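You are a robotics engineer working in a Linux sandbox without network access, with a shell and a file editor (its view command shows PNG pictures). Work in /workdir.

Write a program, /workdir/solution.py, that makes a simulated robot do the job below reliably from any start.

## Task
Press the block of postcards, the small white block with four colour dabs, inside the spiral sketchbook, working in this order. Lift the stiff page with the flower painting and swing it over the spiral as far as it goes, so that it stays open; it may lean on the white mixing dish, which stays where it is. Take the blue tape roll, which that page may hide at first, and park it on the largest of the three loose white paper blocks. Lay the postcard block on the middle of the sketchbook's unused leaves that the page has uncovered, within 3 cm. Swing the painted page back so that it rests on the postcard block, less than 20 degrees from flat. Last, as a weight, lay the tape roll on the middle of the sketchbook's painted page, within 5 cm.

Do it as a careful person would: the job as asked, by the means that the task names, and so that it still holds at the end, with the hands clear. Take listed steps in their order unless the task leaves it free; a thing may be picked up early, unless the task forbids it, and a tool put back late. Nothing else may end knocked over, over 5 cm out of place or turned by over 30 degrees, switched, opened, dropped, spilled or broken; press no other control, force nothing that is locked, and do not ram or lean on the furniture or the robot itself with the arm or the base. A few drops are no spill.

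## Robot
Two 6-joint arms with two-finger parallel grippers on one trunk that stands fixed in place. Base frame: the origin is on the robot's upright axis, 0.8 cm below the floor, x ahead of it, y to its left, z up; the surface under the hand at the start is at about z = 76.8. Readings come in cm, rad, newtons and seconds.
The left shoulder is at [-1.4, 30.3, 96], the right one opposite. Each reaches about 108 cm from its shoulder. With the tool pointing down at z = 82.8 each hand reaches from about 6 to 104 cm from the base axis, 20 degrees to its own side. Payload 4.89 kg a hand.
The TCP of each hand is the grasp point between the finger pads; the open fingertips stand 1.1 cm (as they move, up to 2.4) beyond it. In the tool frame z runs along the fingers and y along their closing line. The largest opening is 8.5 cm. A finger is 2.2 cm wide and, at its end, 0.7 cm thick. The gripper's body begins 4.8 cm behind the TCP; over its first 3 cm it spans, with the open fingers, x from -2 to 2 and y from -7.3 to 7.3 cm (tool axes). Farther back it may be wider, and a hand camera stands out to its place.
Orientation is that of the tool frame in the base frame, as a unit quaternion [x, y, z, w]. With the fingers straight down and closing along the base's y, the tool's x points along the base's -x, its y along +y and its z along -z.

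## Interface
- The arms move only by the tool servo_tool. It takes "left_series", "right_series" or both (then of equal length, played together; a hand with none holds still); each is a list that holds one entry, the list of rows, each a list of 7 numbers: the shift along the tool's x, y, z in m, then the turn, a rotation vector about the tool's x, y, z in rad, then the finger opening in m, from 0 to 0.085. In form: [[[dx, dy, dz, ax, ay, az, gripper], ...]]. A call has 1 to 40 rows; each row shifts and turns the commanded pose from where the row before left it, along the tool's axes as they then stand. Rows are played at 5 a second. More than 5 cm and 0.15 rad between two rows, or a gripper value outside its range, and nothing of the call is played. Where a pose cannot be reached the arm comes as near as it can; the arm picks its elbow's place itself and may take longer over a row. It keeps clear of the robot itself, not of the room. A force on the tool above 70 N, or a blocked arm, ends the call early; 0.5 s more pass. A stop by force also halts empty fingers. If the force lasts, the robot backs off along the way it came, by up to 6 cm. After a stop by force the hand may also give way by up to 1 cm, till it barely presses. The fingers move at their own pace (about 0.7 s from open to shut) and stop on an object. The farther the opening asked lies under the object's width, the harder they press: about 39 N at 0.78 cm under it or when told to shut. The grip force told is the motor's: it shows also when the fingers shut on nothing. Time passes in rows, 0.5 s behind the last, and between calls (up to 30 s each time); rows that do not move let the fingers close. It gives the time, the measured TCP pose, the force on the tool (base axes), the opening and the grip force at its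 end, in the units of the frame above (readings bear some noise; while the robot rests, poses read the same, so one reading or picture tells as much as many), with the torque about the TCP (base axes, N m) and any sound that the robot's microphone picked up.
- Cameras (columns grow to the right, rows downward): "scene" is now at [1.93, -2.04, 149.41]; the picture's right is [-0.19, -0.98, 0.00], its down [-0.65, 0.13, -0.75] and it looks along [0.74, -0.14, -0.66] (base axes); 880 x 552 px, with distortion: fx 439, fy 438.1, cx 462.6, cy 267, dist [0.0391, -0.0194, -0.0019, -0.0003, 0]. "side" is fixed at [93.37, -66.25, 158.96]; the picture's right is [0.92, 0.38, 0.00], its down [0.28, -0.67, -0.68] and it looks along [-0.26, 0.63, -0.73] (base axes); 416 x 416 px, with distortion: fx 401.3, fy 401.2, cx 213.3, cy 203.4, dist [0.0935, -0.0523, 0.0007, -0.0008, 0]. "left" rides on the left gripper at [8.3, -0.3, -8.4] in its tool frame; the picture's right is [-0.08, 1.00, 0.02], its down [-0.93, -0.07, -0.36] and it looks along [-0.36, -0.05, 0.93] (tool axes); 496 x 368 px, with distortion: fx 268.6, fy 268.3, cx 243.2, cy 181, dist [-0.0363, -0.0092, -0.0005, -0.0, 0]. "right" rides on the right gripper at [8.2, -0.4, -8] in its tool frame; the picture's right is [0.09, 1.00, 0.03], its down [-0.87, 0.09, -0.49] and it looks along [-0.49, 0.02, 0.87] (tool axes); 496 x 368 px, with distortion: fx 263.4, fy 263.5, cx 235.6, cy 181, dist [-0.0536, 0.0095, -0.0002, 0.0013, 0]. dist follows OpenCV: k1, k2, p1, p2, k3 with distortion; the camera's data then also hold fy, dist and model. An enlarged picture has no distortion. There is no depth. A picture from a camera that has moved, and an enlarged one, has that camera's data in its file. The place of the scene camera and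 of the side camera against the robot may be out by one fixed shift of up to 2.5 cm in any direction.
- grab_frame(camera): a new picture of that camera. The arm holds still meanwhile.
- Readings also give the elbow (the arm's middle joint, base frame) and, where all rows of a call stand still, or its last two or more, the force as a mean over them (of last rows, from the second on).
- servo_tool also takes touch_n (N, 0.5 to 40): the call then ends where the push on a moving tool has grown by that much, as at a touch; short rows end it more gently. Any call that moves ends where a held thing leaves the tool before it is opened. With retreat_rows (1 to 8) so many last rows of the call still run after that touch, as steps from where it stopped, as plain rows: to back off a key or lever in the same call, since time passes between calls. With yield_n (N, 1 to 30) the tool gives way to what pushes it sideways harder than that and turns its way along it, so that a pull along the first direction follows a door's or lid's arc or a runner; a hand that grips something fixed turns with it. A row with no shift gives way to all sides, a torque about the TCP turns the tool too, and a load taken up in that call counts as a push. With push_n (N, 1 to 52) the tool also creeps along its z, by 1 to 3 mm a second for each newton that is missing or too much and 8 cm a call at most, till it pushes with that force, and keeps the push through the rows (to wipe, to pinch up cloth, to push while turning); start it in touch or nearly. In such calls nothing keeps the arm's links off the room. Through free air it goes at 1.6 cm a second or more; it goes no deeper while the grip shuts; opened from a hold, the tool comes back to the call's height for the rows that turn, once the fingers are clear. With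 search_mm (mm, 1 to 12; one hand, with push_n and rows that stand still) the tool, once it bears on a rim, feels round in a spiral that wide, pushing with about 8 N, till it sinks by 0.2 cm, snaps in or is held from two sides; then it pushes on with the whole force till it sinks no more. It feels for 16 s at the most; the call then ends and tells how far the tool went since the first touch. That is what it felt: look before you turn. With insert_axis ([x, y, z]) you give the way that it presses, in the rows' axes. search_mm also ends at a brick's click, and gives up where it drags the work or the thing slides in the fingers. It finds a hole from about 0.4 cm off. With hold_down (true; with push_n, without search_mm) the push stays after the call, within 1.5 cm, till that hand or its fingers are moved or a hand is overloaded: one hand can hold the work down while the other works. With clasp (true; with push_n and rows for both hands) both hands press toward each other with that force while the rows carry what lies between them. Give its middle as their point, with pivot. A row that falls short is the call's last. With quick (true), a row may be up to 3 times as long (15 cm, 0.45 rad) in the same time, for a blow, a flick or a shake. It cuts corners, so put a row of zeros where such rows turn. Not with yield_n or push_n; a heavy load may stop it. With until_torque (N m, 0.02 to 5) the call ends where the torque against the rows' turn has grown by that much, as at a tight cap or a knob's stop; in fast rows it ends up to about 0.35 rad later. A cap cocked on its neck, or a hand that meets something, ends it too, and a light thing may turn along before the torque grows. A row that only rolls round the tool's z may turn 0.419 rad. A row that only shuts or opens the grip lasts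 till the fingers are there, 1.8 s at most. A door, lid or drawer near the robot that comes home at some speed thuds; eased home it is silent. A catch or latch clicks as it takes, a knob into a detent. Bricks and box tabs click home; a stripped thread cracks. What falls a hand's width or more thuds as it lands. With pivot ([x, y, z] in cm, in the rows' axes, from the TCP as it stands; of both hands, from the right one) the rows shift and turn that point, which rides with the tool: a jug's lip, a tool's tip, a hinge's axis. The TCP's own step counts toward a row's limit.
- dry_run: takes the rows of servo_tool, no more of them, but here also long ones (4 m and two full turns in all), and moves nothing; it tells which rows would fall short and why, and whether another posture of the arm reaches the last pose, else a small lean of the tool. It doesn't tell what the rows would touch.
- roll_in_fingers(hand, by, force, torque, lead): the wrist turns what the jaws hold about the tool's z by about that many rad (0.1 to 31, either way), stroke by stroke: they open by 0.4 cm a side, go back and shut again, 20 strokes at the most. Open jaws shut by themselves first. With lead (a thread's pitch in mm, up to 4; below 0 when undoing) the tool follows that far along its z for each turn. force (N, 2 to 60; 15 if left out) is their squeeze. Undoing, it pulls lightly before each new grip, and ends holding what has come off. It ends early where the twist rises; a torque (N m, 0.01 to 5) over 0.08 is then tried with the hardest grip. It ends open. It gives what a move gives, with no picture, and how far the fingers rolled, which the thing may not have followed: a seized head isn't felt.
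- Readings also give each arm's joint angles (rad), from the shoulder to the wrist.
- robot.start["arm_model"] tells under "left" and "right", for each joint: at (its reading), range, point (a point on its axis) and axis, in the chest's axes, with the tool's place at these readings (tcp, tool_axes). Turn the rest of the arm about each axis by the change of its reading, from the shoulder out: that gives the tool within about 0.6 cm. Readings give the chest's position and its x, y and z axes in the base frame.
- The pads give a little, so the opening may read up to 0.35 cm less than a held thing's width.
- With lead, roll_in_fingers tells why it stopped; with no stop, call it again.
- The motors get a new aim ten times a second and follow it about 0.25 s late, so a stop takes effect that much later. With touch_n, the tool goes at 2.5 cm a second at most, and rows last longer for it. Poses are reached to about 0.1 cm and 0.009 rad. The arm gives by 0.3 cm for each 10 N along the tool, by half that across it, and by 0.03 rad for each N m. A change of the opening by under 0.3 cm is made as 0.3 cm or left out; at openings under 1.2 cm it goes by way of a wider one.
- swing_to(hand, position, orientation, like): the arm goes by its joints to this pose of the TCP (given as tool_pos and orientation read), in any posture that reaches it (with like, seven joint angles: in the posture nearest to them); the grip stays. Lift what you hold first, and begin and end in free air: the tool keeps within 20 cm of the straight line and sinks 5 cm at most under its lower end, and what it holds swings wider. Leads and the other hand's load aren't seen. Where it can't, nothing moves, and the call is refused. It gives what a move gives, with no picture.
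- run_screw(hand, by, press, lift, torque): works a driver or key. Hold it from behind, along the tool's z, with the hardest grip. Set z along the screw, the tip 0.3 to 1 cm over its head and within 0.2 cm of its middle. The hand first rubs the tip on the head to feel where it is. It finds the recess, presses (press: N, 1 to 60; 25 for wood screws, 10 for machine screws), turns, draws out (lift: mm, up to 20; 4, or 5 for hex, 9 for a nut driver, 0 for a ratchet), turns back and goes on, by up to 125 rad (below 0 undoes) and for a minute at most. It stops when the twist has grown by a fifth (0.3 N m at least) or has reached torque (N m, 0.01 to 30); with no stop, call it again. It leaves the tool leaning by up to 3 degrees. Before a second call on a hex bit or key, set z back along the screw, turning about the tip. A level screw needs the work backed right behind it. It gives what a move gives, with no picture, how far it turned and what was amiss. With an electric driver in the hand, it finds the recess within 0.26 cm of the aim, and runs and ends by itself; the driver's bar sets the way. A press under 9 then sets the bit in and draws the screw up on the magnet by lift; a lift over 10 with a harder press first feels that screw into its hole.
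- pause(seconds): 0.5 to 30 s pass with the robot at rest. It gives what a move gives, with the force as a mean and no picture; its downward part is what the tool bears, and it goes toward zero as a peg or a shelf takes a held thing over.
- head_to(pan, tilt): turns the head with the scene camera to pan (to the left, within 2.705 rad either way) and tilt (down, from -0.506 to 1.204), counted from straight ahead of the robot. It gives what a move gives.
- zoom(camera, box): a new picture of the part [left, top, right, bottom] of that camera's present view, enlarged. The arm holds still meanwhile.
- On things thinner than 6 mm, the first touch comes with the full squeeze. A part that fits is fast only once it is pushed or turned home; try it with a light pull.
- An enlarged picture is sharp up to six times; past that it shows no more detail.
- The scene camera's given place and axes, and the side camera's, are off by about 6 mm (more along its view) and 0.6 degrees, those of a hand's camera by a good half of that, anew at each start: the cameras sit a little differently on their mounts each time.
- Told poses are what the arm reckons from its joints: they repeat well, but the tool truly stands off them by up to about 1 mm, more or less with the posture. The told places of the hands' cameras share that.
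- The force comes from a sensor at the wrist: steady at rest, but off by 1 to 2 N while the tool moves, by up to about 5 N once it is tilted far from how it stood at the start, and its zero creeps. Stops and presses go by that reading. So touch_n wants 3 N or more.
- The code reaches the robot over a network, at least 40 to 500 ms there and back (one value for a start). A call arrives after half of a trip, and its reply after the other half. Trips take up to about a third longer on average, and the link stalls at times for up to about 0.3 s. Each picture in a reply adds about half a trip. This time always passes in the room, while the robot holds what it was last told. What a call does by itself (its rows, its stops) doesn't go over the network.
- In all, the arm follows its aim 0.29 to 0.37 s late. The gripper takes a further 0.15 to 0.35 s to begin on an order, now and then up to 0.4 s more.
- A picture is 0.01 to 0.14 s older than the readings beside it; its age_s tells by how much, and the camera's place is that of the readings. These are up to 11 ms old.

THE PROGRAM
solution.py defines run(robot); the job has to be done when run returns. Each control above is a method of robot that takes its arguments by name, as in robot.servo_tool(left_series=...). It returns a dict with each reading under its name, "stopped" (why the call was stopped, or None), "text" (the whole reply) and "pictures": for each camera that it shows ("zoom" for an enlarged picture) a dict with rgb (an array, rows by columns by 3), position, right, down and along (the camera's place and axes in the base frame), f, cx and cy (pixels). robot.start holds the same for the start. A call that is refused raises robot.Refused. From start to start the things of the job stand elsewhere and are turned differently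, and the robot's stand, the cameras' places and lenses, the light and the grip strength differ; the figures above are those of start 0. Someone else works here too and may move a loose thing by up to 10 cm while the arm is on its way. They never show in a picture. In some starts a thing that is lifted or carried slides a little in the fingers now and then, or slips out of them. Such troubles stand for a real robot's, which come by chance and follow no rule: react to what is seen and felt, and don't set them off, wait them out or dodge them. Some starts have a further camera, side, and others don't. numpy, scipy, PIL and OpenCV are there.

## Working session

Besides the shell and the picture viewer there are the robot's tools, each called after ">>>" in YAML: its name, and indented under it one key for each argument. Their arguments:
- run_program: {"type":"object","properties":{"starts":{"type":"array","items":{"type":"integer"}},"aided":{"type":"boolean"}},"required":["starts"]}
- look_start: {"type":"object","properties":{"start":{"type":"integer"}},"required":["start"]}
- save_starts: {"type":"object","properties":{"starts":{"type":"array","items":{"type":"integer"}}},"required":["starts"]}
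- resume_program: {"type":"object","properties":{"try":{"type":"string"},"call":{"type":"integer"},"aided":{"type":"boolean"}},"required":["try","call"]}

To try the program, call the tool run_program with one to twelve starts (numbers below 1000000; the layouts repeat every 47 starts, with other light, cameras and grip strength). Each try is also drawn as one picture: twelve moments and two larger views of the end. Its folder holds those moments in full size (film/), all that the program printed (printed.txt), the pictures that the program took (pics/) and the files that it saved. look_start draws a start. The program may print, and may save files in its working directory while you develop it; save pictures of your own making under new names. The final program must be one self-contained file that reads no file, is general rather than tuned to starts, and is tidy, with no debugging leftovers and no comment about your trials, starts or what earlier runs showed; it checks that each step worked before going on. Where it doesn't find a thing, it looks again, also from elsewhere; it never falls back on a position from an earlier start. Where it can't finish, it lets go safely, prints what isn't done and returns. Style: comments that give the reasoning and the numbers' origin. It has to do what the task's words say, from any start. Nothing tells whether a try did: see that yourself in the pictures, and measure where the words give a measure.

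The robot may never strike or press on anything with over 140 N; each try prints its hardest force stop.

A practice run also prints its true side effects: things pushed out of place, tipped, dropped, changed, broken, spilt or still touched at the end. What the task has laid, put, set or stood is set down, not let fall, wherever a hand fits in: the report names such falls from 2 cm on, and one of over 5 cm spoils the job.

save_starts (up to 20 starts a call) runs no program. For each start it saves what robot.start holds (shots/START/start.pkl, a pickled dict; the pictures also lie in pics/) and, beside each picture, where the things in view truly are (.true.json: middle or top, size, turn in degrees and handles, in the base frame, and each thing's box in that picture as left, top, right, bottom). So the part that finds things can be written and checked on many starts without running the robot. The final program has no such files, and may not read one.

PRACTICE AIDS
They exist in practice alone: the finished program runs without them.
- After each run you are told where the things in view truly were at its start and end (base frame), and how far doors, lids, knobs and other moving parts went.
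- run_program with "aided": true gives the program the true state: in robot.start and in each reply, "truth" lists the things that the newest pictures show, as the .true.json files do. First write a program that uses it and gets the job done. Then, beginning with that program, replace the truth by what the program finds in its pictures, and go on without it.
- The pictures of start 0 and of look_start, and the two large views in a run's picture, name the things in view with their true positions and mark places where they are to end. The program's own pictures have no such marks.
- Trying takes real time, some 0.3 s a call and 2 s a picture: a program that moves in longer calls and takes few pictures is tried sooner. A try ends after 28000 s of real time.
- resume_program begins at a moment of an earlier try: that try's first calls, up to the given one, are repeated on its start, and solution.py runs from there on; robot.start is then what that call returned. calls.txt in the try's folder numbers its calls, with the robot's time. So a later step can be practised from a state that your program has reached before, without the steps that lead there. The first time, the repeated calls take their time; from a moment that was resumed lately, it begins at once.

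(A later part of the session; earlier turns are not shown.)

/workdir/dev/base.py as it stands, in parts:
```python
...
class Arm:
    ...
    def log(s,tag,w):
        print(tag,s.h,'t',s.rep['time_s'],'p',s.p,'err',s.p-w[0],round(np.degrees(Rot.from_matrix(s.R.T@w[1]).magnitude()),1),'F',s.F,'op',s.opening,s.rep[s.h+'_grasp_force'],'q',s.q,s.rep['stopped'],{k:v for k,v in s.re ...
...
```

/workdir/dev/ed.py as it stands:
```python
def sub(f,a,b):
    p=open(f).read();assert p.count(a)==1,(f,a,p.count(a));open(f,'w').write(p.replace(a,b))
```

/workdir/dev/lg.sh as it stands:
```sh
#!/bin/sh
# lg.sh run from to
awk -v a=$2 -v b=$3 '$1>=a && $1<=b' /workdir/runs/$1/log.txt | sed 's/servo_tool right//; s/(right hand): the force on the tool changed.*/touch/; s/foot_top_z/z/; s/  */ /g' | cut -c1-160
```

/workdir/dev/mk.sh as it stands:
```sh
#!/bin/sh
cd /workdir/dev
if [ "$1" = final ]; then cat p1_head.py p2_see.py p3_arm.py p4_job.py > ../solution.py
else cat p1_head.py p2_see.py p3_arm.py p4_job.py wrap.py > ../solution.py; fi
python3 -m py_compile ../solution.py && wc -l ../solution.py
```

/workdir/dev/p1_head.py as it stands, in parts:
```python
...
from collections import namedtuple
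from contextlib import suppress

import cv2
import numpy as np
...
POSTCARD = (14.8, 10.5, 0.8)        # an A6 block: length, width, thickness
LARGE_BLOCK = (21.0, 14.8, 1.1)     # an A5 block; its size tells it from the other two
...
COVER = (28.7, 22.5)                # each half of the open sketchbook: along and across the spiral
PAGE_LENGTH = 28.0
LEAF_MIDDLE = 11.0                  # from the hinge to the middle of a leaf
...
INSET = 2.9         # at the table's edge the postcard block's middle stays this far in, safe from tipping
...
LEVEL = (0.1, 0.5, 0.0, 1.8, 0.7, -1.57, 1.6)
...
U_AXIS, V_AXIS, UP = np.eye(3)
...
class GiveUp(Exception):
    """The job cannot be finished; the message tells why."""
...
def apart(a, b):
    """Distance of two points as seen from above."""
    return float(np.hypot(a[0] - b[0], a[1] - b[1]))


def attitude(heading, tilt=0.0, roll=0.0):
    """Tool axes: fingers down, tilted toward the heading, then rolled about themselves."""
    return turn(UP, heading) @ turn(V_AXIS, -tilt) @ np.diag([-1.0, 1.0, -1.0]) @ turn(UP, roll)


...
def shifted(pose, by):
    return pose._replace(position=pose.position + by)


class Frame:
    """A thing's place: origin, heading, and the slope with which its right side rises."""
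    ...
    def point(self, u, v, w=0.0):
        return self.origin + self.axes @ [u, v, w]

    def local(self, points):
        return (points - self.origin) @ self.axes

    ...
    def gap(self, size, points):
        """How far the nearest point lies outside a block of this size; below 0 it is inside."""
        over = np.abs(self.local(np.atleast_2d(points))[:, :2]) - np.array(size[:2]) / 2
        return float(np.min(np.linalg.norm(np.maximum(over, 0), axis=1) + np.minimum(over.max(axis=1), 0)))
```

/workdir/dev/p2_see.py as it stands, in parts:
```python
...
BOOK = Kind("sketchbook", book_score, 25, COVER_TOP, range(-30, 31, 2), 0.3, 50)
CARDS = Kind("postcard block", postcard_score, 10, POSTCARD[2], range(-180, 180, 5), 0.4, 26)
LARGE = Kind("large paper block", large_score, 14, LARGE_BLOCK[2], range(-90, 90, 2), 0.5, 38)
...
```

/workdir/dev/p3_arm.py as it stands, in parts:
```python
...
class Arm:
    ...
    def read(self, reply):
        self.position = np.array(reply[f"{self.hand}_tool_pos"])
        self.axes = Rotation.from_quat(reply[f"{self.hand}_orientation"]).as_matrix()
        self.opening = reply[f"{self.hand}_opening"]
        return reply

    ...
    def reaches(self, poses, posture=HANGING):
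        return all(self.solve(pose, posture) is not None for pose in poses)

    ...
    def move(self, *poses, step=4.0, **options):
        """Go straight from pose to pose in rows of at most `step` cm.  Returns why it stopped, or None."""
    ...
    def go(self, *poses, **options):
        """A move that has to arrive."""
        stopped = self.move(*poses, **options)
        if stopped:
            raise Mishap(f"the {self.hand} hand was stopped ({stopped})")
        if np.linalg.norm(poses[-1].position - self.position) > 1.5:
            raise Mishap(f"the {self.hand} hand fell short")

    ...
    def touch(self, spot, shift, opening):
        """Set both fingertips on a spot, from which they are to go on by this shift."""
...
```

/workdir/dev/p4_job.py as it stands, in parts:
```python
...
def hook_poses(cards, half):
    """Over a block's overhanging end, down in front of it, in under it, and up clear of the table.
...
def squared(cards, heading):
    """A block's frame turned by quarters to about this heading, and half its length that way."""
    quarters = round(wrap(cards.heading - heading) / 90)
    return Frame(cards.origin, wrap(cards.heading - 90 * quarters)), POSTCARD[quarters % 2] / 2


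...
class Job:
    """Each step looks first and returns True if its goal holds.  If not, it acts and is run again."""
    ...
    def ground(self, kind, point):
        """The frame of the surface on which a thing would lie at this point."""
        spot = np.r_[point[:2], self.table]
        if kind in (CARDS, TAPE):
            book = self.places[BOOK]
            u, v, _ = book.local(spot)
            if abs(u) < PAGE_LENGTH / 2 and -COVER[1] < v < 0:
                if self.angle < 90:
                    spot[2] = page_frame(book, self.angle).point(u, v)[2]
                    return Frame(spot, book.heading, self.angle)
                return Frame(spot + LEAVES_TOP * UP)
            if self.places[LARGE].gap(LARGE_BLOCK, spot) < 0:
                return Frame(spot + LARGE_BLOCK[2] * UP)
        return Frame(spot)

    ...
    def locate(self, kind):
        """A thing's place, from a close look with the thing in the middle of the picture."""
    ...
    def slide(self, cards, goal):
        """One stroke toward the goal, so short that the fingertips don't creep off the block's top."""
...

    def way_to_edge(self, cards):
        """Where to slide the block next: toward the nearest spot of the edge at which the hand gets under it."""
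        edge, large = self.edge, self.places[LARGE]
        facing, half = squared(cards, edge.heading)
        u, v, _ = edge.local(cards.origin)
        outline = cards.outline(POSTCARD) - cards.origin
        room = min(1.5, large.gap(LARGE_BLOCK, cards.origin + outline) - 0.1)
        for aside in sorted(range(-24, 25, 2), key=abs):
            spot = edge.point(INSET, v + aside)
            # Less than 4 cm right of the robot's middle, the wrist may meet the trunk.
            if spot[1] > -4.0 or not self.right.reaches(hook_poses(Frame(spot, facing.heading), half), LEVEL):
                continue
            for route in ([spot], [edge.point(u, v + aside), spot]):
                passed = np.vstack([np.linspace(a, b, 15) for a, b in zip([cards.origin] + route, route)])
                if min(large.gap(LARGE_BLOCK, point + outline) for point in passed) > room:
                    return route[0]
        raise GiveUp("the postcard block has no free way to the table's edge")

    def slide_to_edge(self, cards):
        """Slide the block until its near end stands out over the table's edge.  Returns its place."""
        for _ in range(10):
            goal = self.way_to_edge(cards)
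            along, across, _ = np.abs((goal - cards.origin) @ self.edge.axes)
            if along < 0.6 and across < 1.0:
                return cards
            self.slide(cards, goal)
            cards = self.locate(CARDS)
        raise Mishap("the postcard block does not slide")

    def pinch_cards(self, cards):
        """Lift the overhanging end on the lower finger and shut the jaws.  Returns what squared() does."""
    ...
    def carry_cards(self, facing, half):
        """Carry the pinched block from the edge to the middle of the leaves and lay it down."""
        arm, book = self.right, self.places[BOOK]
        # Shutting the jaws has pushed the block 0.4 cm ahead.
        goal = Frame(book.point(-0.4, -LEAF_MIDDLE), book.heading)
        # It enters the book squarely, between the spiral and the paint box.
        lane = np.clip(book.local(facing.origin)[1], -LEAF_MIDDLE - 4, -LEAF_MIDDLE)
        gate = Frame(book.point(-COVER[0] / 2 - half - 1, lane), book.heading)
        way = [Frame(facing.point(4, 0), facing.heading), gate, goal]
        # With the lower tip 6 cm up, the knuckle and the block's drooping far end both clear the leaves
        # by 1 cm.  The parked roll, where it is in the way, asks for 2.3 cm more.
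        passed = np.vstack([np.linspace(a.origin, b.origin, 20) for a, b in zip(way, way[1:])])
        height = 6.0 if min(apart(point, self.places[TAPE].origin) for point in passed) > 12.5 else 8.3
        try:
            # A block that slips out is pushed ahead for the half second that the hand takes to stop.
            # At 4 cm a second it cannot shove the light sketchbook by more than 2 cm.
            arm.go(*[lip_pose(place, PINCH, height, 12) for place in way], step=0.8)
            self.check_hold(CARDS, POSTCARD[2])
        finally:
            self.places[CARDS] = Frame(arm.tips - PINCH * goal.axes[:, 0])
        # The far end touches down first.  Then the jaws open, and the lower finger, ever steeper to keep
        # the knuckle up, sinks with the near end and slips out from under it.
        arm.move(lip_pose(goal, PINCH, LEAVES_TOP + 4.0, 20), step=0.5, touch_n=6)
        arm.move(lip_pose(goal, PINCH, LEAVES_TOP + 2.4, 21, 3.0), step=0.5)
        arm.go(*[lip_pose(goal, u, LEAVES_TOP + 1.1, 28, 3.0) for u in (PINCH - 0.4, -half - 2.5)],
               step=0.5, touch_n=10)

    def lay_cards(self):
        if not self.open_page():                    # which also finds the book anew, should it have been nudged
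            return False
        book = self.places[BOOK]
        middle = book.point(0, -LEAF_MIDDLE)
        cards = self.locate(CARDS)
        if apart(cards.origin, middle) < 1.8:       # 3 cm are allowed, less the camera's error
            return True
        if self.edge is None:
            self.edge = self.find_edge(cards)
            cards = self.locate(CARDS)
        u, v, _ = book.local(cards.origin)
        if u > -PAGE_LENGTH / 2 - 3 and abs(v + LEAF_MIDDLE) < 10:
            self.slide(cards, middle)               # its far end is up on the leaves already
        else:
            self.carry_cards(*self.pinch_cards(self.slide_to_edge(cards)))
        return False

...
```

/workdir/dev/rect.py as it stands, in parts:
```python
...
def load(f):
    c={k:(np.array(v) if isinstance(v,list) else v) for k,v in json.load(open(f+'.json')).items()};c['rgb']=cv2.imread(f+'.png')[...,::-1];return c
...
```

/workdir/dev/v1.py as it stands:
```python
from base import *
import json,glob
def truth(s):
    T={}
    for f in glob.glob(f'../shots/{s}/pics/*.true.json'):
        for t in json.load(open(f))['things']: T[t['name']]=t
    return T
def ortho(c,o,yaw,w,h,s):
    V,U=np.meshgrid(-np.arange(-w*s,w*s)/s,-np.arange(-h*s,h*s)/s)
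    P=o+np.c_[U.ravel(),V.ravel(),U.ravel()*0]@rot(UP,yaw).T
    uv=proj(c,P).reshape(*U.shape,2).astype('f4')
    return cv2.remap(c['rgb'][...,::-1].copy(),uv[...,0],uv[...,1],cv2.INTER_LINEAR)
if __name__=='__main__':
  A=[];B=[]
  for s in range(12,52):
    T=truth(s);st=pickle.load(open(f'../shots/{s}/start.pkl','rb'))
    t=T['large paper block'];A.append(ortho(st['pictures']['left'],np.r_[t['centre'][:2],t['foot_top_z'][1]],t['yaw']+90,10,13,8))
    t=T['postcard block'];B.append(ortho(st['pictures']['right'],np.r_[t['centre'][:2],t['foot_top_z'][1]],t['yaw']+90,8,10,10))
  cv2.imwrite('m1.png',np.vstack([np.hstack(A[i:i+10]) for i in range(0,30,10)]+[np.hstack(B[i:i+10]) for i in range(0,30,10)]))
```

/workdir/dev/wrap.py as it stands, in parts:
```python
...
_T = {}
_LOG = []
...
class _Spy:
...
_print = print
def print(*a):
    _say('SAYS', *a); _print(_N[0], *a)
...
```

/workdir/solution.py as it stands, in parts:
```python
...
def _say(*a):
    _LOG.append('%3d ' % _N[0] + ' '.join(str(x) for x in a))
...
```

>>> run_program:
  starts: [1081,1076,1026,13]
  aided: true

```text
start 1081: the program ran to its end; ended at 369 s after 138 calls; force stops 0; side effects: none; picture: runs/028_start1081/film.png
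truly, at the start (base frame, cm): painted page middle [93.2, -14.8, 82.9], turned to 28.2 degrees (shut 0.0, open 180.0); masking tape middle [93.0, -15.4, 78.9], turned -91.0 degrees; large paper block middle [62.2, 5.3, 77.4], turned -132.0 degrees; postcard block middle [59.3, -27.2, 77.2], turned -91.0 degrees; sketchbook middle [93.2, -15.9, 77.8], turned -90.0 degrees
truly, at the end (base frame, cm): painted page middle [93.4, -16.1, 79.2], turned to 8.1 degrees (shut 0.0, open 180.0); masking tape middle [93.4, -15.9, 80.5], turned -89.0 degrees; large paper block middle [62.2, 5.3, 77.4], turned -132.0 degrees; postcard block middle [93.2, -15.9, 78.0], turned -90.0 degrees; sketchbook middle [93.4, -15.8, 77.8], turned -90.0 degrees
truly, parts that move: painted page turns from 0 (shut) to 180 (open) degrees: 28.2 at the start, 8.1 to 158 on the way, 8.1 at the end; sketchbook cover turns from 0 (shut) to 180 (open) degrees: 180 at the start, 180 to 180 on the way, 180 at the end
66 Once more, because the right hand was stopped (stopped in row 22 (right hand): the held thing left the tool; the commanded pose is now the measured one).
138 The postcard block is pressed in the sketchbook, under the tape roll.

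start 1076: the program ran to its end; ended at 267 s after 101 calls; force stops 0; side effects: none; picture: runs/028_start1076/film.png
truly, at the start (base frame, cm): painted page middle [90.3, -14.5, 81.8], turned to 28.2 degrees (shut 0.0, open 180.0); masking tape middle [90.0, -15.0, 77.8], turned -95.0 degrees; large paper block middle [65.9, 16.9, 76.3], turned -3.0 degrees; postcard block middle [51.0, -15.8, 76.1], turned -95.0 degrees; sketchbook middle [90.2, -15.5, 76.7], turned -95.0 degrees
truly, at the end (base frame, cm): painted page middle [90.4, -15.7, 78.2], turned to 8.2 degrees (shut 0.0, open 180.0); masking tape middle [90.3, -15.4, 79.4], turned -101.0 degrees; large paper block middle [65.9, 16.9, 76.3], turned -3.0 degrees; postcard block middle [90.1, -15.5, 76.9], turned -94.0 degrees; sketchbook middle [90.4, -15.5, 76.7], turned -94.0 degrees
truly, parts that move: painted page turns from 0 (shut) to 180 (open) degrees: 28.2 at the start, 8.2 to 159.2 on the way, 8.2 at the end; sketchbook cover turns from 0 (shut) to 180 (open) degrees: 180 at the start, 180 to 180 on the way, 180 at the end
101 The postcard block is pressed in the sketchbook, under the tape roll.

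start 1026: the program ran to its end; ended at 231 s after 90 calls; force stops 0; side effects: sketchbook was pushed out of place; picture: runs/028_start1026/film.png
truly, at the start (base frame, cm): painted page middle [99.2, -0.7, 82.3], turned to 28.2 degrees (shut 0.0, open 180.0); masking tape middle [99.0, -1.3, 78.3], turned -87.0 degrees; large paper block middle [69.6, 12.2, 76.8], turned -114.0 degrees; postcard block middle [64.7, -13.5, 76.6], turned -87.0 degrees; sketchbook middle [99.2, -1.7, 77.2], turned -86.0 degrees
truly, at the end (base frame, cm): painted page middle [103.4, 23.1, 80.8], turned to 157.9 degrees (shut 0.0, open 180.0); masking tape middle [69.9, 11.6, 78.6], turned -87.0 degrees; large paper block middle [69.6, 12.2, 76.8], turned -114.0 degrees; postcard block middle [97.1, -3.1, 77.4], turned -77.0 degrees; sketchbook middle [108.0, 2.6, 77.2], turned -77.0 degrees
truly, parts that move: painted page turns from 0 (shut) to 180 (open) degrees: 28.2 at the start, 28.2 to 157.9 on the way, 157.9 at the end; sketchbook cover turns from 0 (shut) to 180 (open) degrees: 180 at the start, 180 to 180 on the way, 180 at the end
68 Once more, because the right hand was stopped (stopped in row 35 (right hand): the held thing left the tool; the commanded pose is now the measured one).
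89 Stopped: the work is out of reach.  Not done: laying the postcard block on the leaves, swinging the page back, laying the tape roll on the page, taking the hands away.

start 13: the program ran to its end; ended at 342 s after 133 calls; force stops 0; side effects: none; picture: runs/028_start13/film.png
truly, at the start (base frame, cm): painted page middle [94.4, -23.1, 82.4], turned to 28.2 degrees (shut 0.0, open 180.0); masking tape middle [94.1, -23.7, 78.4], turned -96.0 degrees; large paper block middle [65.2, -10.5, 76.9], turned -92.0 degrees; postcard block middle [52.9, -26.7, 76.8], turned -96.0 degrees; sketchbook middle [94.3, -24.2, 77.3], turned -95.0 degrees
truly, at the end (base frame, cm): painted page middle [94.5, -24.4, 78.7], turned to 7.5 degrees (shut 0.0, open 180.0); masking tape middle [94.2, -24.8, 80.0], turned -105.0 degrees; large paper block middle [65.2, -10.5, 76.9], turned -92.0 degrees; postcard block middle [93.9, -24.7, 77.6], turned -95.0 degrees; sketchbook middle [94.5, -24.1, 77.3], turned -95.0 degrees
truly, parts that move: painted page turns from 0 (shut) to 180 (open) degrees: 28.2 at the start, 7.4 to 157.6 on the way, 7.5 at the end; sketchbook cover turns from 0 (shut) to 180 (open) degrees: 180 at the start, 180 to 180 on the way, 180 at the end
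61 Once more, because the right hand was stopped (stopped in row 19 (right hand): the held thing left the tool; the commanded pose is now the measured one).
133 The postcard block is pressed in the sketchbook, under the tape roll.
```

```bash
cd /workdir; for d in runs/028*; do echo $d; grep -A2 'the held thing left' $d/log.txt | grep -v SAYS | sed 's/servo_tool right//; s/  */ /g' | cut -c1-125; done
```

```text
runs/028_start1026
 58 t 149.2 [57.77, -14.03, 79.51] F [0.3, 0.5, -0.4] op 5.04 {} in row 3 (right hand): the held thing left the tool; the com
 59 t 151.8 [56.51, -14.59, 92.56] F [0.2, 0.3, -0.1] op 8.52 {} 
 60 FIND postcard block reach 13 score 0.86 [ 56. -14.1 76.1] err [ 0.2 -0.2] 0.7
--
 68 t 178.8 [75.64, -6.84, 82.64] F [-2.9, 0.2, -1.8] op 0.0 {} in row 35 (right hand): the held thing left the tool; the com
 68 postcard block moved [28.3 7.5 -1.4] to [85.1, -6.3, 77.3] {'yaw': -86.0, 'tilt': 6, 'foot_top_z': [76.2, 78.5]}
 69 t 180.4 [75.64, -6.85, 82.63] F [-3.0, -0.1, -1.7] op 4.51 {} 
 70 t 183.2 [70.75, -7.19, 82.66] F [-2.9, -0.8, -2.2] op 4.51 {} 
runs/028_start1076
runs/028_start1081
 66 t 172.9 [59.1, -20.76, 83.28] F [-2.4, -7.0, 3.1] op 0.0 {} in row 22 (right hand): the held thing left the tool; the com
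 66 postcard block moved [18.1 1.6 -2.1] to [67.8, -20.6, 77.2] {'yaw': -89.0, 'tilt': 0, 'foot_top_z': [76.8, 77.6]}
 67 t 174.6 [59.09, -20.74, 83.28] F [-2.8, -7.1, 3.2] op 4.52 {} 
 68 t 177.5 [54.21, -20.83, 83.31] F [-1.9, -6.7, 2.9] op 4.52 {} 
runs/028_start13
 61 t 152.8 [57.28, -26.03, 82.91] F [-3.7, 2.4, 1.7] op 0.0 {} in row 19 (right hand): the held thing left the tool; the com
 61 postcard block moved [15.7 -0.7 -2. ] to [66.0, -27.2, 76.8] {'yaw': -96.0, 'tilt': 0, 'foot_top_z': [76.4, 77.2]}
 62 t 154.5 [57.28, -26.05, 82.9] F [-3.6, 2.2, 1.7] op 4.51 {} 
 63 t 157.3 [52.48, -25.51, 82.93] F [-2.7, 2.2, 1.1] op 4.51 {} 
```

```bash
cd /workdir; dev/lg.sh 028_start1026 55 59;  dev/lg.sh 028_start1026 72 92 | grep -v 'painted page'; ls runs/028_start1026/pics | tail -22 | grep png | tr '\n' ' '
```

```text
 55 t 145.1 [58.83, -13.97, 79.07] F [-0.2, 0.7, 0.8] op 5.04 {'touch_n': 4} in row 13 touch
 56 STILL True
 57 t 148.1 [57.84, -14.04, 79.03] F [1.6, 0.4, 6.7] op 5.09 {'push_n': 9} 
 57 postcard block moved [-0.7 -0.1 0. ] to [55.8, -13.9, 76.6] {'yaw': -89.0, 'tilt': 0, 'z': [76.2, 77.0]}
 58 t 149.2 [57.77, -14.03, 79.51] F [0.3, 0.5, -0.4] op 5.04 {} in row 3 (right hand): the held thing left the tool; the commanded 
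 59 t 151.8 [56.51, -14.59, 92.56] F [0.2, 0.3, -0.1] op 8.52 {} 
 72 swing_to right t 191.3 [58.01, -20.99, 110.02] F [-0.4, 0.6, 0.4] op 4.51 {} 
 73 t 194.3 [74.78, 6.74, 107.97] F [-1.6, 0.1, -0.6] op 8.52 {} 
 74 FIND sketchbook reach 13 score 0.56 [98.8 8.7 76.1] err [ 0.2 -0.2] -0.3
 74 ANGLE 157.5 true 157.9
 75 t 197.9 [83.07, -6.85, 92.53] F [-0.3, -0.1, -0.6] op 8.52 {} 
 76 FIND postcard block reach 13 score 0.55 [86.2 -6.6 76.1] err [ 1.1 -0.3] -1.5
 77 t 200.3 [86.98, -7.0, 93.34] F [-0.4, 0.1, 0.1] op 8.52 {} 
 78 FIND postcard block reach 13 score 0.64 [85.4 -6.5 76.9] err [ 0.3 -0.2] 0.2
 79 t 203.3 [85.25, -7.22, 82.17] F [-1.0, 0.9, -0.6] op 5.04 {} 
 80 t 206.4 [85.26, -7.23, 80.13] F [-0.4, 0.7, 0.0] op 5.04 {'touch_n': 4} in row 12 touch
 81 STILL True
 82 t 213.8 [98.69, -3.25, 80.2] F [-2.0, 2.4, 10.6] op 4.56 {'push_n': 9} 
 82 postcard block moved [11.9 3.2 0.1] to [97.0, -3.1, 77.4] {'yaw': -77.0, 'tilt': 0, 'z': [77.0, 77.8]}
 82 sketchbook moved [8.7 4.3 0. ] to [108.0, 2.6, 77.2] {'yaw': -77.0, 'tilt': 0, 'z': [76.2, 78.1]}
 83 t 215.7 [98.68, -3.32, 81.43] F [-0.6, 0.5, -1.3] op 5.04 {} 
 84 t 218.9 [74.87, 6.79, 107.91] F [-1.3, 0.3, -0.9] op 8.52 {} 
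 85 FIND sketchbook reach 13 score 0.58 [105.8 12.7 76.1] err [ 0.2 -0.3] -0.3
 86 t 221.6 [82.58, 7.0, 107.87] F [-0.8, 0.5, -0.7] op 8.52 {} 
 87 FIND sketchbook reach 13 score 0.56 [105.8 12.8 76.1] err [ 0.2 -0.2] -0.3
 87 ANGLE 157.5 true 157.9
 88 t 225.3 [91.88, -5.73, 92.13] F [-1.0, 0.7, -0.8] op 8.52 {} 
 89 FIND postcard block reach 13 score 0.63 [97.4 -3.2 76.9] err [ 0.3 -0.1] -1.3
 89 SAYS Stopped: the work is out of reach. Not done: laying the postcard block on the leaves, swinging the page back, laying the tape roll on the page, taking 
 90 t 231.0 [39.98, -48.37, 113.9] F [-0.1, 0.7, 0.0] op 8.52 {} 
071_right.png 075_right.png 079_right.png 084_right.png 097_right.png 099_right.png 101_right.png 105_right.png 110_right.png 112_right.png 114_right.png 
```

```bash
cd /workdir/dev; cat > x_head.py <<'E'

def _setup(robot, start):
    st = _pickle.load(open(f'/workdir/shots/{start}/start.pkl', 'rb'))
    spy = _Spy(robot); now = robot.start; spy.start = st
    job = Job(spy)
    rep = spy.pause(seconds=0.5)
    for a in (job.left, job.right): a.read(rep); a.asked = min(a.opening, 8.5)
    spy.grab_frame(camera='scene')
    job.table = _T['sketchbook']['foot_top_z'][0]
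    job.angle = _T['painted page']['now']
    return job
def _book(job): return Frame(np.r_[_T['painted page']['pivot'][:2], job.table], _T['sketchbook']['yaw'] + 90)
def _cards(job):
    t = _T['postcard block']; return Frame(np.array(t['centre']) - 0.4 * UP, t['yaw'] + 90)
E
cat > x1.py <<'E'
def run(robot):
    job = _setup(robot, START); arm = job.right
    for (du, to, n) in PLAN:
        b, c = _book(job), _cards(job)
        shift = (b.point(to[0], to[1] - 11) - c.origin) * [1, 1, 0]
        arm.touch(c.point(du, 0, 0.8), shift, 5.0)
        arm.go(*[arm.pose] * 4, shifted(arm.pose, shift), step=0.7, push_n=n, insert_axis=(-UP @ arm.axes).tolist())
        f = _LOG[[i for i, l in enumerate(_LOG) if 'push_n' in l][-1]].split('F')[1][:28]
        arm.move(shifted(arm.pose, 2.0 * UP), step=0.5)
        job.robot.grab_frame(camera='scene')
        _print(n, 'N at', du, 'from', b.local(c.origin)[:2] + [0, 11], 'to', to, 'got', _book(job).local(_cards(job).origin)[:2] + [0, 11], 'book', (_book(job).origin - b.origin)[:2], f)
E
(cat p1_head.py p2_see.py p3_arm.py p4_job.py wrap.py x_head.py; echo "START=1026; PLAN=[(2,(-13,-3),9),(2,(-9,-2),9),(2,(0,0),9),(2,(-13,-3),9),(0.6,(0,0),9),(2,(-13,-3),5),(0.6,(0,0),5),(2,(-13,-3),15),(0.6,(0,0),15)]"; cat x1.py) > ../solution.py; sed -n '70,82p' ../runs/027_start1026/calls.txt | cut -c1-80
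```

```text
70 179.7 s servo_tool
71 184.5 s swing_to
72 187.7 s servo_tool
73 187.9 s grab_frame
74 190.1 s servo_tool
75 193.0 s servo_tool
76 193.2 s grab_frame
77 197.5 s servo_tool
78 199.3 s servo_tool
79 202.7 s servo_tool
80 202.9 s grab_frame
81 206.5 s servo_tool
82 206.7 s grab_frame
```

>>> resume_program:
  try: "027_start1026"
  call: 73
  aided: true

```text
start 1026: the program crashed; ended at 230 s after 22 calls; force stops 0; side effects: sketchbook was pushed out of place; eraser was pushed out of place; the hand isn't clear of test block; picture: runs/029_start1026/film.png
truly, at the start (base frame, cm): painted page middle [99.2, -0.7, 82.3], turned to 28.2 degrees (shut 0.0, open 180.0); masking tape middle [99.0, -1.3, 78.3], turned -87.0 degrees; large paper block middle [69.6, 12.2, 76.8], turned -114.0 degrees; postcard block middle [64.7, -13.5, 76.6], turned -87.0 degrees; sketchbook middle [99.2, -1.7, 77.2], turned -86.0 degrees
truly, at the end (base frame, cm): painted page middle [104.6, 24.1, 80.8], turned to 157.9 degrees (shut 0.0, open 180.0); masking tape middle [69.8, 11.6, 78.6], turned -88.0 degrees; large paper block middle [69.6, 12.2, 76.8], turned -114.0 degrees; postcard block middle [97.8, -2.6, 77.4], turned -76.0 degrees; sketchbook middle [109.5, 3.7, 77.2], turned -76.0 degrees; red paint pan middle [98.7, -20.6, 77.1], turned -85.0 degrees; scarlet paint pan middle [101.4, -20.5, 77.1], turned -85.0 degrees; vermilion paint pan middle [96.0, -20.9, 77.1], turned -85.0 degrees; orange paint pan middle [104.2, -20.5, 77.1], turned -85.0 degrees; gamboge yellow paint pan middle [106.9, -20.2, 77.1], turned -85.0 degrees; carmine paint pan middle [93.3, -21.3, 77.1], turned -85.0 degrees; rose madder paint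 pan middle [90.5, -21.3, 77.1], turned -85.0 degrees; crimson paint pan middle [87.8, -21.7, 77.1], turned -85.0 degrees; lime green paint pan middle [99.1, -25.2, 77.1], turned -85.0 degrees; grass green paint pan middle [101.8, -25.2, 77.1], turned -85.0 degrees; moss green paint pan middle [96.4, -25.4, 77.1], turned -85.0 degrees
truly, parts that move: painted page turns from 0 (shut) to 180 (open) degrees: 28.2 at the start, 28.2 to 157.9 on the way, 157.9 at the end; sketchbook cover turns from 0 (shut) to 180 (open) degrees: 180 at the start, 180 to 180 on the way, 180 at the end
9 N at 2 from [-8.9 -2.3] to (-13, -3) got [-12.6  -3.1] book [0. 0.]  [1.9, 1.3, 10.7] op 5.09 {'
9 N at 2 from [-12.6  -3.1] to (-9, -2) got [-12.   -2.9] book [1.7 1.2]  [-2.3, -0.4, 8.6] op 5.11 {
9 N at 2 from [-12.   -2.9] to (0, 0) got [-11.9  -2.8] book [6.7 4. ]  [0.5, 1.4, 7.3] op 5.64 {'p
9 N at 2 from [-11.9  -2.8] to (-13, -3) got [-13.  -3.] book [0. 0.]  [0.4, 2.0, 10.5] op 5.09 {'
Traceback (most recent call last):
  File "solution.py", line 999, in run
    arm.touch(c.point(du, 0, 0.8), shift, 5.0)
    ~~~~~~~~~^^^^^^^^^^^^^^^^^^^^^^^^^^^^^^^^^
  File "solution.py", line 446, in touch
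    raise GiveUp("the work is out of reach")
<run_path>.GiveUp: the work is out of reach
```

```bash
cd /workdir/dev; python3 - <<'E'
from ed import sub
sub('p4_job.py', '''        book = self.places[BOOK]
        middle = book.point(0, -LEAF_MIDDLE)
        cards = self.locate(CARDS)
        if apart(cards.origin, middle) < 1.8:       # 3 cm are allowed, less the camera's error
            return True
''', '''        middle = self.places[BOOK].point(0, -LEAF_MIDDLE)
        cards = self.locate(CARDS)
        if apart(cards.origin, middle) < 2.2:       # 3 cm are allowed, less the camera's error
            return True
''')
sub('p4_job.py', '''        u, v, _ = book.local(cards.origin)
        if u > -PAGE_LENGTH / 2 - 3 and abs(v + LEAF_MIDDLE) < 10:
            self.slide(cards, middle)               # its far end is up on the leaves already
        else:
            self.carry_cards(*self.pinch_cards(self.slide_to_edge(cards)))
''', '''        # A block that has fallen short is fetched back too: slid forward, it can take the sketchbook along.
        self.carry_cards(*self.pinch_cards(self.slide_to_edge(cards)))
''')
sub('p4_job.py', '''        edge, large = self.edge, self.places[LARGE]
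        facing, half = squared(cards, edge.heading)
        u, v, _ = edge.local(cards.origin)
        outline = cards.outline(POSTCARD) - cards.origin
        room = min(1.5, large.gap(LARGE_BLOCK, cards.origin + outline) - 0.1)
''', '''        edge = self.edge
        facing, half = squared(cards, edge.heading)
        u, v, _ = edge.local(cards.origin)
''')
sub('p4_job.py', '''                passed = np.vstack([np.linspace(a, b, 15) for a, b in zip([cards.origin] + route, route)])
                if min(large.gap(LARGE_BLOCK, point + outline) for point in passed) > room:
                    return route[0]
''', '''                if self.is_free(cards, polyline([cards.origin] + route)):
                    return route[0]
''')
sub('p4_job.py', '''    def way_to_edge(self, cards):''', '''    def is_free(self, cards, passed):
        """Whether the block, slid through these points, keeps as clear of its neighbours as it is, or 1.5 cm."""
        outline = cards.outline(POSTCARD) - cards.origin
        beside_large = [self.places[LARGE].gap(LARGE_BLOCK, point + outline) for point in passed]
        # Level with the book, it has the spiral on one side and the paint box on the other.
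        u, v, _ = self.places[BOOK].local(passed).T
        lane = LEAF_MIDDLE - POSTCARD[1] / 2 - np.abs(v + LEAF_MIDDLE)
        in_lane = np.where(u > -(COVER[0] + POSTCARD[0]) / 2, lane, np.inf)
        return all(min(gaps) > min(1.5, gaps[0] - 0.1) for gaps in (beside_large, in_lane))

    def way_to_edge(self, cards):''')
sub('p4_job.py', '''        passed = np.vstack([np.linspace(a.origin, b.origin, 20) for a, b in zip(way, way[1:])])
''', '''        passed = polyline([place.origin for place in way])
''')
sub('p1_head.py', '''def attitude(heading''', '''def polyline(corners):
    """Points all along the straight lines from corner to corner."""
    return np.vstack([np.linspace(a, b, 20) for a, b in zip(corners, corners[1:])])


def attitude(heading''')
E
cat > t7.py <<'E'
# offline: for each layout and each slip place along the carry, is there a way back?
import pickle,json
exec(''.join(open(f).read() for f in('p1_head.py','p2_see.py','p3_arm.py','p4_job.py')))
from v1 import truth
import glob,re
np.set_printoptions(precision=1,suppress=True)
print(sorted({l.split('(array(')[1][:8] for f in glob.glob('../runs/02*/log.txt') for l in open(f) if 'EDGE' in l and '(array' in l}))
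for s in range(47):
    class R: start=pickle.load(open(f'../shots/{s}/start.pkl','rb'))
    T=truth(s);j=Job(R);z=j.table=T['sketchbook']['foot_top_z'][0]
    fr=lambda n,k='centre':Frame(np.r_[T[n][k][:2],z],T[n if k=='centre' else 'sketchbook']['yaw']+90)
    book=j.places[BOOK]=fr('painted page','pivot');j.places[LARGE]=fr('large paper block');c=fr('postcard block')
    j.edge=Frame(book.point(EDGE:=-47,0),book.heading)
    try:
        for _ in range(3): c=Frame(j.way_to_edge(c),c.heading)
    except GiveUp: print(s,'NO WAY');continue
    lane=np.clip(book.local(c.origin)[1],-15,-11)
    P=polyline([c.point(4,0),book.point(-22.75,lane),book.point(-.4,-11)])
    out=''
    for p in P[::2]:
        d=Frame(p+2.4*book.axes[:,0],book.heading)
        try:
            g=j.way_to_edge(d);l=(g-d.origin)@book.axes
            out+=' %s%d%s'%('L' if abs(l[0])<.1 else '',round(l[1]),'*' if j.places[LARGE].gap(LARGE_BLOCK,d.outline(POSTCARD))<0 else '')
        except GiveUp: out+=' X'
    if set(out.split())-{'0','-2'}:print(s,'tape %.0f'%min(apart(p,j.places[LARGE].origin) for p in P),out)
E
python3 t7.py
```

```text
['[-47.1, ', '[-47.2, ', '[-47.3, ', '[-47.4, ', '[-47.5, ', '[-47.6, ', '[-47.7, ', '[-47.8, ', '[-47.9, ', '[-48. , ', '[-48.1, ', '[-48.2, ', '[-48.3, ', '[-48.4, ']
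0 tape 27  2 0 0 0 0 0 0 0 0 0 0 0 0 0 0 0 0 0 0 0
13 tape 16  0 0 0 0 0 0 0 0 0 0 0 0 -2 -2 -2 L-2 L-2 -6 -6 L-4
17 tape 20  0 0 0 0 0 0 0 0 0 0 0 0 0 0 -2 -2 -2 -2 L-2 -4
24 tape 22  0 0 0 0 0 0 0 0 0 0 0 0 0 0 0 -2 -2 -2 -2 L-2
29 tape 21  0 0 0 0 0 0 0 0 0 0 0 0 0 0 0 0 -2 -2 -2 L-2
30 tape 16  0 0 0 0 0 0 L-2 L-2 L-2 X X X X X X X X X X X
36 tape 21  0 0 0 0 0 0 0 0 0 0 0 0 0 -2 -2 -2 L-2 L-2 -4 -4
39 tape 21  0 0 0 0 0 0 0 0 0 0 0 0 0 0 0 -2 -2 L-2 L-2 L-2
41 tape 22  0 0 0 0 0 0 0 0 0 0 -2 -2 -2 -4 -4 -4 -4 -6 -6 L-4
```

```bash
cd /workdir/dev; cat > t8.py <<'E'
exec(open('t7.py').read().split('for s in range(47)')[0].replace('print(sorted','(sorted'))
for s in (30,13,41):
    class R: start=pickle.load(open(f'../shots/{s}/start.pkl','rb'))
    T=truth(s);j=Job(R);z=j.table=T['sketchbook']['foot_top_z'][0]
    book=Frame(np.r_[T['painted page']['pivot'][:2],z],T['sketchbook']['yaw']+90)
    L=Frame(np.r_[T['large paper block']['centre'][:2],z],T['large paper block']['yaw']+90)
    print(s,book.origin,book.heading,[book.local(L.point(a*10.5,b*7.4))[:2] for a in(-1,1) for b in(-1,1)],'cards',book.local(np.array(T['postcard block']['centre'])))
    print('  reach',[v for v in range(-35,5,2) if j.right.reaches(hook_poses(Frame(book.point(-44.8,v),book.heading),7.4),LEVEL)])
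import collections
B=[]
for s in range(47):
    T=truth(s);book=Frame(T['painted page']['pivot'],T['sketchbook']['yaw']+90)
    P=np.array([book.local(np.array(t['centre'])) for n,t in T.items() if 'paint pan' in n])
    if len(P)>25:B.append((P[:,0].min(),P[P[:,0]<0,1].max()))
B=np.array(B);print(B.min(0),B.max(0));print([(n,t.get('size')) for n,t in T.items() if 'box' in n or 'crimson' in n])
E
python3 t8.py
```

```text
30 [92.7 -4.  76. ] 0.0 [array([-21.5,   9.5]), array([-17.6,  -4.8]), array([-41.8,   4. ]), array([-37.9, -10.3])] cards [-27.8 -19.2   0.4]
  reach [-19, -17, -15, -13, -11, -9, -7, -5, -3, -1, 1, 3]
13 [ 95.3 -13.6  76.4] -5.0 [array([-40.4,  -7.5]), array([-41.1,   7.3]), array([-19.4,  -6.4]), array([-20.2,   8.4])] cards [-41.1 -16.7   0.4]
  reach [-17, -15, -13, -11, -9, -7, -5, -3, -1, 1, 3]
41 [98.3 -7.7 76.7] 0.0 [array([-36. ,  17.1]), array([-25.4,   6.8]), array([-50.6,   2. ]), array([-40. ,  -8.3])] cards [-34.3 -19.1   0.4]
  reach [-21, -19, -17, -15, -13, -11, -9, -7, -5, -3, -1, 1, 3]Traceback (most recent call last):
  File "/workdir/dev/t8.py", line 15, in <module>
    B=np.array(B);print(B.min(0),B.max(0));print([(n,t.get('size')) for n,t in T.items() if 'box' in n or 'crimson' in n])
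                        ~~~~~^^^
    return umr_minimum(a, axis, None, out, keepdims, initial, where)
ValueError: zero-size array to reduction operation minimum which has no identity
```

```bash
cd /workdir/dev; python3 - <<'E'
from ed import sub
p=open('p4_job.py').read()
a=p.index('    def is_free(');b=p.index('    def slide_to_edge(')
p=p[:a]+'''    def is_free(self, cards, passed, margin):
        """Whether the block, slid through these points, keeps this margin to its neighbours, or what it has."""
        outline = cards.outline(POSTCARD) - cards.origin
        beside_large = [self.places[LARGE].gap(LARGE_BLOCK, point + outline) for point in passed]
        # Level with the book, it has the spiral on one side and the paint box on the other.
        u, v, _ = self.places[BOOK].local(passed).T
        lane = LEAF_MIDDLE - POSTCARD[1] / 2 - np.abs(v + LEAF_MIDDLE)
        in_lane = np.where(u > -(COVER[0] + POSTCARD[0]) / 2, lane, np.inf)
        return all(min(gaps) > min(margin, gaps[0] - 0.1) for gaps in (beside_large, in_lane))

    def way_to_edge(self, cards):
        """Where to slide the block next: toward the nearest spot of the edge at which the hand gets under it."""
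        edge = self.edge
        facing, half = squared(cards, edge.heading)
        u, v, _ = edge.local(cards.origin)
        # Only where there is no other way may the block graze a neighbour.
        for margin, aside in product((1.5, -1.0), sorted(range(-24, 25, 2), key=abs)):
            spot = edge.point(INSET, v + aside)
            # Less than 4 cm right of the robot's middle, the wrist may meet the trunk.
            if spot[1] > -4.0 or not self.right.reaches(hook_poses(Frame(spot, facing.heading), half), LEVEL):
                continue
            for back in (np.inf, 14, 7, 0):         # straight there, or ever more sharply aside at first
                bend = edge.point(max(u - back, INSET), v + aside)
                if self.is_free(cards, polyline([cards.origin, bend, spot]), margin):
                    return bend
        raise GiveUp("the postcard block has no free way to the table's edge")

'''+p[b:]
open('p4_job.py','w').write(p)
sub('p1_head.py',"from contextlib import suppress\n","from contextlib import suppress\nfrom itertools import product\n")
E
python3 t7.py | tail -n +2
cat > x2.py <<'E'

# fault injection: the first carries end early (or late)
_carry = Job.carry_cards
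def _cc(self, facing, half):
    book = self.places[BOOK]
    k = int(abs(_T['large paper block']['centre'][0]) * 10) % 2
    if not hasattr(self, 'offs'): self.offs = [[-19.5, -14.3, -9, -3], [-21, -17, -12.5, -5.5, 3.6]][k]
    if self.offs:
        o = self.offs.pop(0)
        lane = np.clip(book.local(facing.origin)[1] + 11, -4, 0)
        self.places[BOOK] = Frame(book.point(o, lane * min(o, 0) / -22.7), book.heading)
        _say('INJECT', o)
    try: _carry(self, facing, half)
    finally: self.places[BOOK] = book
Job.carry_cards = _cc
E
./mk.sh; sed -i 's/gate = Frame(book.point(-COVER\[0\] \/ 2 - half - 1, lane), book.heading)/gate = Frame(book.point(-8, lane), book.heading)/' ../solution.py; cat x2.py >> ../solution.py
```

```text
0 tape 27  2 0 0 0 0 0 0 0 0 0 0 0 0 0 0 0 0 0 0 0
13 tape 16  0 0 0 0 0 0 0 0 0 0 0 0 -2 -2 -2 -2 -2 -6 -6 -4
17 tape 20  0 0 0 0 0 0 0 0 0 0 0 0 0 0 -2 -2 -2 -2 -2 -4
30 tape 16  0 0 0 0 0 0 -2 -2 -2 -4 -4 0 0 -2 -2 -2 -2 -4 -4 -4
36 tape 21  0 0 0 0 0 0 0 0 0 0 0 0 0 -2 -2 -2 -2 -2 -4 -4
41 tape 22  0 0 0 0 0 0 0 0 0 0 -2 -2 -2 -2 -2 -4 -4 -6 -6 -4
989 ../solution.py
```

>>> run_program:
  starts: [30,1000,39,41]
  aided: true

```text
start 30: the program ran to its end; ended at 840 s after 347 calls; force stops 0; side effects: sketchbook was pushed out of place; picture: runs/030_start30/film.png
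truly, at the start (base frame, cm): painted page middle [92.7, -13.6, 82.1], turned to 28.2 degrees (shut 0.0, open 180.0); masking tape middle [92.5, -14.2, 78.1], turned -91.0 degrees; large paper block middle [63.0, -4.4, 76.5], turned 105.0 degrees; postcard block middle [64.9, -23.2, 76.4], turned -91.0 degrees; sketchbook middle [92.7, -14.7, 76.9], turned -90.0 degrees
truly, at the end (base frame, cm): painted page middle [85.8, -17.7, 78.5], turned to 8.4 degrees (shut 0.0, open 180.0); masking tape middle [85.6, -17.5, 79.7], turned -98.0 degrees; large paper block middle [60.8, -3.7, 76.5], turned 100.0 degrees; postcard block middle [85.6, -17.4, 77.2], turned -99.0 degrees; sketchbook middle [85.8, -17.4, 76.9], turned -99.0 degrees
truly, parts that move: painted page turns from 0 (shut) to 180 (open) degrees: 28.2 at the start, 8.3 to 161.2 on the way, 8.4 at the end; sketchbook cover turns from 0 (shut) to 180 (open) degrees: 180 at the start, 180 to 180 on the way, 180 at the end
25 Once more, because the tape roll is not in the fingers.
347 The postcard block is pressed in the sketchbook, under the tape roll.

start 1000: the program ran to its end; ended at 721 s after 279 calls; force stops 0; side effects: sketchbook was pushed out of place; picture: runs/030_start1000/film.png
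truly, at the start (base frame, cm): painted page middle [94.4, -23.1, 82.4], turned to 28.2 degrees (shut 0.0, open 180.0); masking tape middle [94.1, -23.7, 78.4], turned -96.0 degrees; large paper block middle [65.2, -10.5, 76.9], turned -92.0 degrees; postcard block middle [52.9, -26.7, 76.8], turned -96.0 degrees; sketchbook middle [94.3, -24.2, 77.3], turned -95.0 degrees; ochre yellow paint pan middle [81.6, -45.4, 77.2], turned -101.0 degrees
truly, at the end (base frame, cm): painted page middle [87.4, -26.5, 78.7], turned to 7.5 degrees (shut 0.0, open 180.0); masking tape middle [87.3, -26.8, 80.0], turned -95.0 degrees; large paper block middle [64.6, -10.1, 76.9], turned -95.0 degrees; postcard block middle [86.7, -26.7, 77.6], turned -104.0 degrees; sketchbook middle [87.4, -26.2, 77.3], turned -104.0 degrees
truly, parts that move: painted page turns from 0 (shut) to 180 (open) degrees: 28.2 at the start, 7.5 to 157.7 on the way, 7.5 at the end; sketchbook cover turns from 0 (shut) to 180 (open) degrees: 180 at the start, 180 to 180 on the way, 180 at the end
259 Once more, because a finger came down on top of the tape roll.
279 The postcard block is pressed in the sketchbook, under the tape roll.

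start 39: the program ran to its end; ended at 789 s after 300 calls; force stops 0; side effects: none; picture: runs/030_start39/film.png
truly, at the start (base frame, cm): painted page middle [99.2, -0.7, 82.3], turned to 28.2 degrees (shut 0.0, open 180.0); masking tape middle [99.0, -1.3, 78.3], turned -87.0 degrees; large paper block middle [69.6, 12.2, 76.8], turned -114.0 degrees; postcard block middle [64.7, -13.5, 76.6], turned -87.0 degrees; sketchbook middle [99.2, -1.7, 77.2], turned -86.0 degrees
truly, at the end (base frame, cm): painted page middle [94.8, -4.3, 78.6], turned to 8.1 degrees (shut 0.0, open 180.0); masking tape middle [94.5, -5.1, 80.0], turned -88.0 degrees; large paper block middle [69.5, 12.2, 76.8], turned -114.0 degrees; postcard block middle [94.2, -4.2, 77.4], turned -95.0 degrees; sketchbook middle [94.8, -4.0, 77.2], turned -96.0 degrees
truly, parts that move: painted page turns from 0 (shut) to 180 (open) degrees: 28.2 at the start, 8 to 158 on the way, 8.1 at the end; sketchbook cover turns from 0 (shut) to 180 (open) degrees: 180 at the start, 180 to 180 on the way, 180 at the end
29 Once more, because the right hand was stopped (stopped in row 7 (right hand): the held thing left the tool; the commanded pose is now the measured one).
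300 The postcard block is pressed in the sketchbook, under the tape roll.

start 41: the program ran to its end; ended at 800 s after 341 calls; force stops 0; side effects: sketchbook was pushed out of place; picture: runs/030_start41/film.png
truly, at the start (base frame, cm): painted page middle [98.2, -17.4, 82.8], turned to 28.2 degrees (shut 0.0, open 180.0); masking tape middle [98.0, -17.9, 78.8], turned -91.0 degrees; large paper block middle [60.3, -3.3, 77.3], turned 136.0 degrees; postcard block middle [64.0, -26.8, 77.1], turned -91.0 degrees; sketchbook middle [98.2, -18.4, 77.7], turned -90.0 degrees
truly, at the end (base frame, cm): painted page middle [90.7, -21.6, 79.2], turned to 8.3 degrees (shut 0.0, open 180.0); masking tape middle [90.7, -21.4, 80.4], turned -103.0 degrees; large paper block middle [59.3, -2.3, 77.3], turned 122.0 degrees; postcard block middle [90.4, -21.3, 77.9], turned -98.0 degrees; sketchbook middle [90.7, -21.3, 77.7], turned -98.0 degrees
truly, parts that move: painted page turns from 0 (shut) to 180 (open) degrees: 28.2 at the start, 8.2 to 158.1 on the way, 8.3 at the end; sketchbook cover turns from 0 (shut) to 180 (open) degrees: 180 at the start, 180 to 180 on the way, 180 at the end
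25 Once more, because the tape roll is not in the fingers.
341 The postcard block is pressed in the sketchbook, under the tape roll.
```

```bash
cd /workdir; for d in runs/030*; do echo $d; grep -E 'INJECT|sketchbook moved|large paper block moved|STILL False|FIND post.*None' $d/log.txt | sed 's/  */ /g' | cut -c1-70; done
```

```text
runs/030_start1000
 58 INJECT -19.5
 96 INJECT -14.3
110 large paper block moved [-0.6 0.4 0. ] to [64.6, -10.1, 76.9] {'ya
110 sketchbook moved [-7.1 -2.1 0. ] to [87.3, -26.2, 77.3] {'yaw': -1
141 INJECT -9
189 INJECT -3
runs/030_start30
 83 INJECT -19.5
121 INJECT -14.3
135 large paper block moved [-0.3 0.1 0. ] to [62.7, -4.3, 76.5] {'yaw
135 sketchbook moved [-4.3 -1.5 0. ] to [88.5, -16.2, 76.9] {'yaw': -9
166 INJECT -9
212 INJECT -3
234 large paper block moved [-1.9 0.6 0. ] to [60.8, -3.7, 76.5] {'yaw
234 sketchbook moved [-2.9 -1.3 0. ] to [85.6, -17.5, 76.9] {'yaw': -9
runs/030_start39
 80 INJECT -19.5
118 INJECT -14.3
139 sketchbook moved [-4.6 -2.4 0. ] to [94.7, -4.1, 77.2] {'yaw': -96
170 INJECT -9
216 INJECT -3
runs/030_start41
 76 INJECT -21
114 INJECT -17
128 sketchbook moved [-7.9 -2.9 0. ] to [90.5, -21.3, 77.7] {'yaw': -9
159 INJECT -12.5
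207 INJECT -5.5
228 large paper block moved [-0.6 0.6 0. ] to [59.7, -2.7, 77.3] {'yaw
235 large paper block moved [-0.4 0.4 0. ] to [59.3, -2.3, 77.3] {'yaw
252 INJECT 3.6
```

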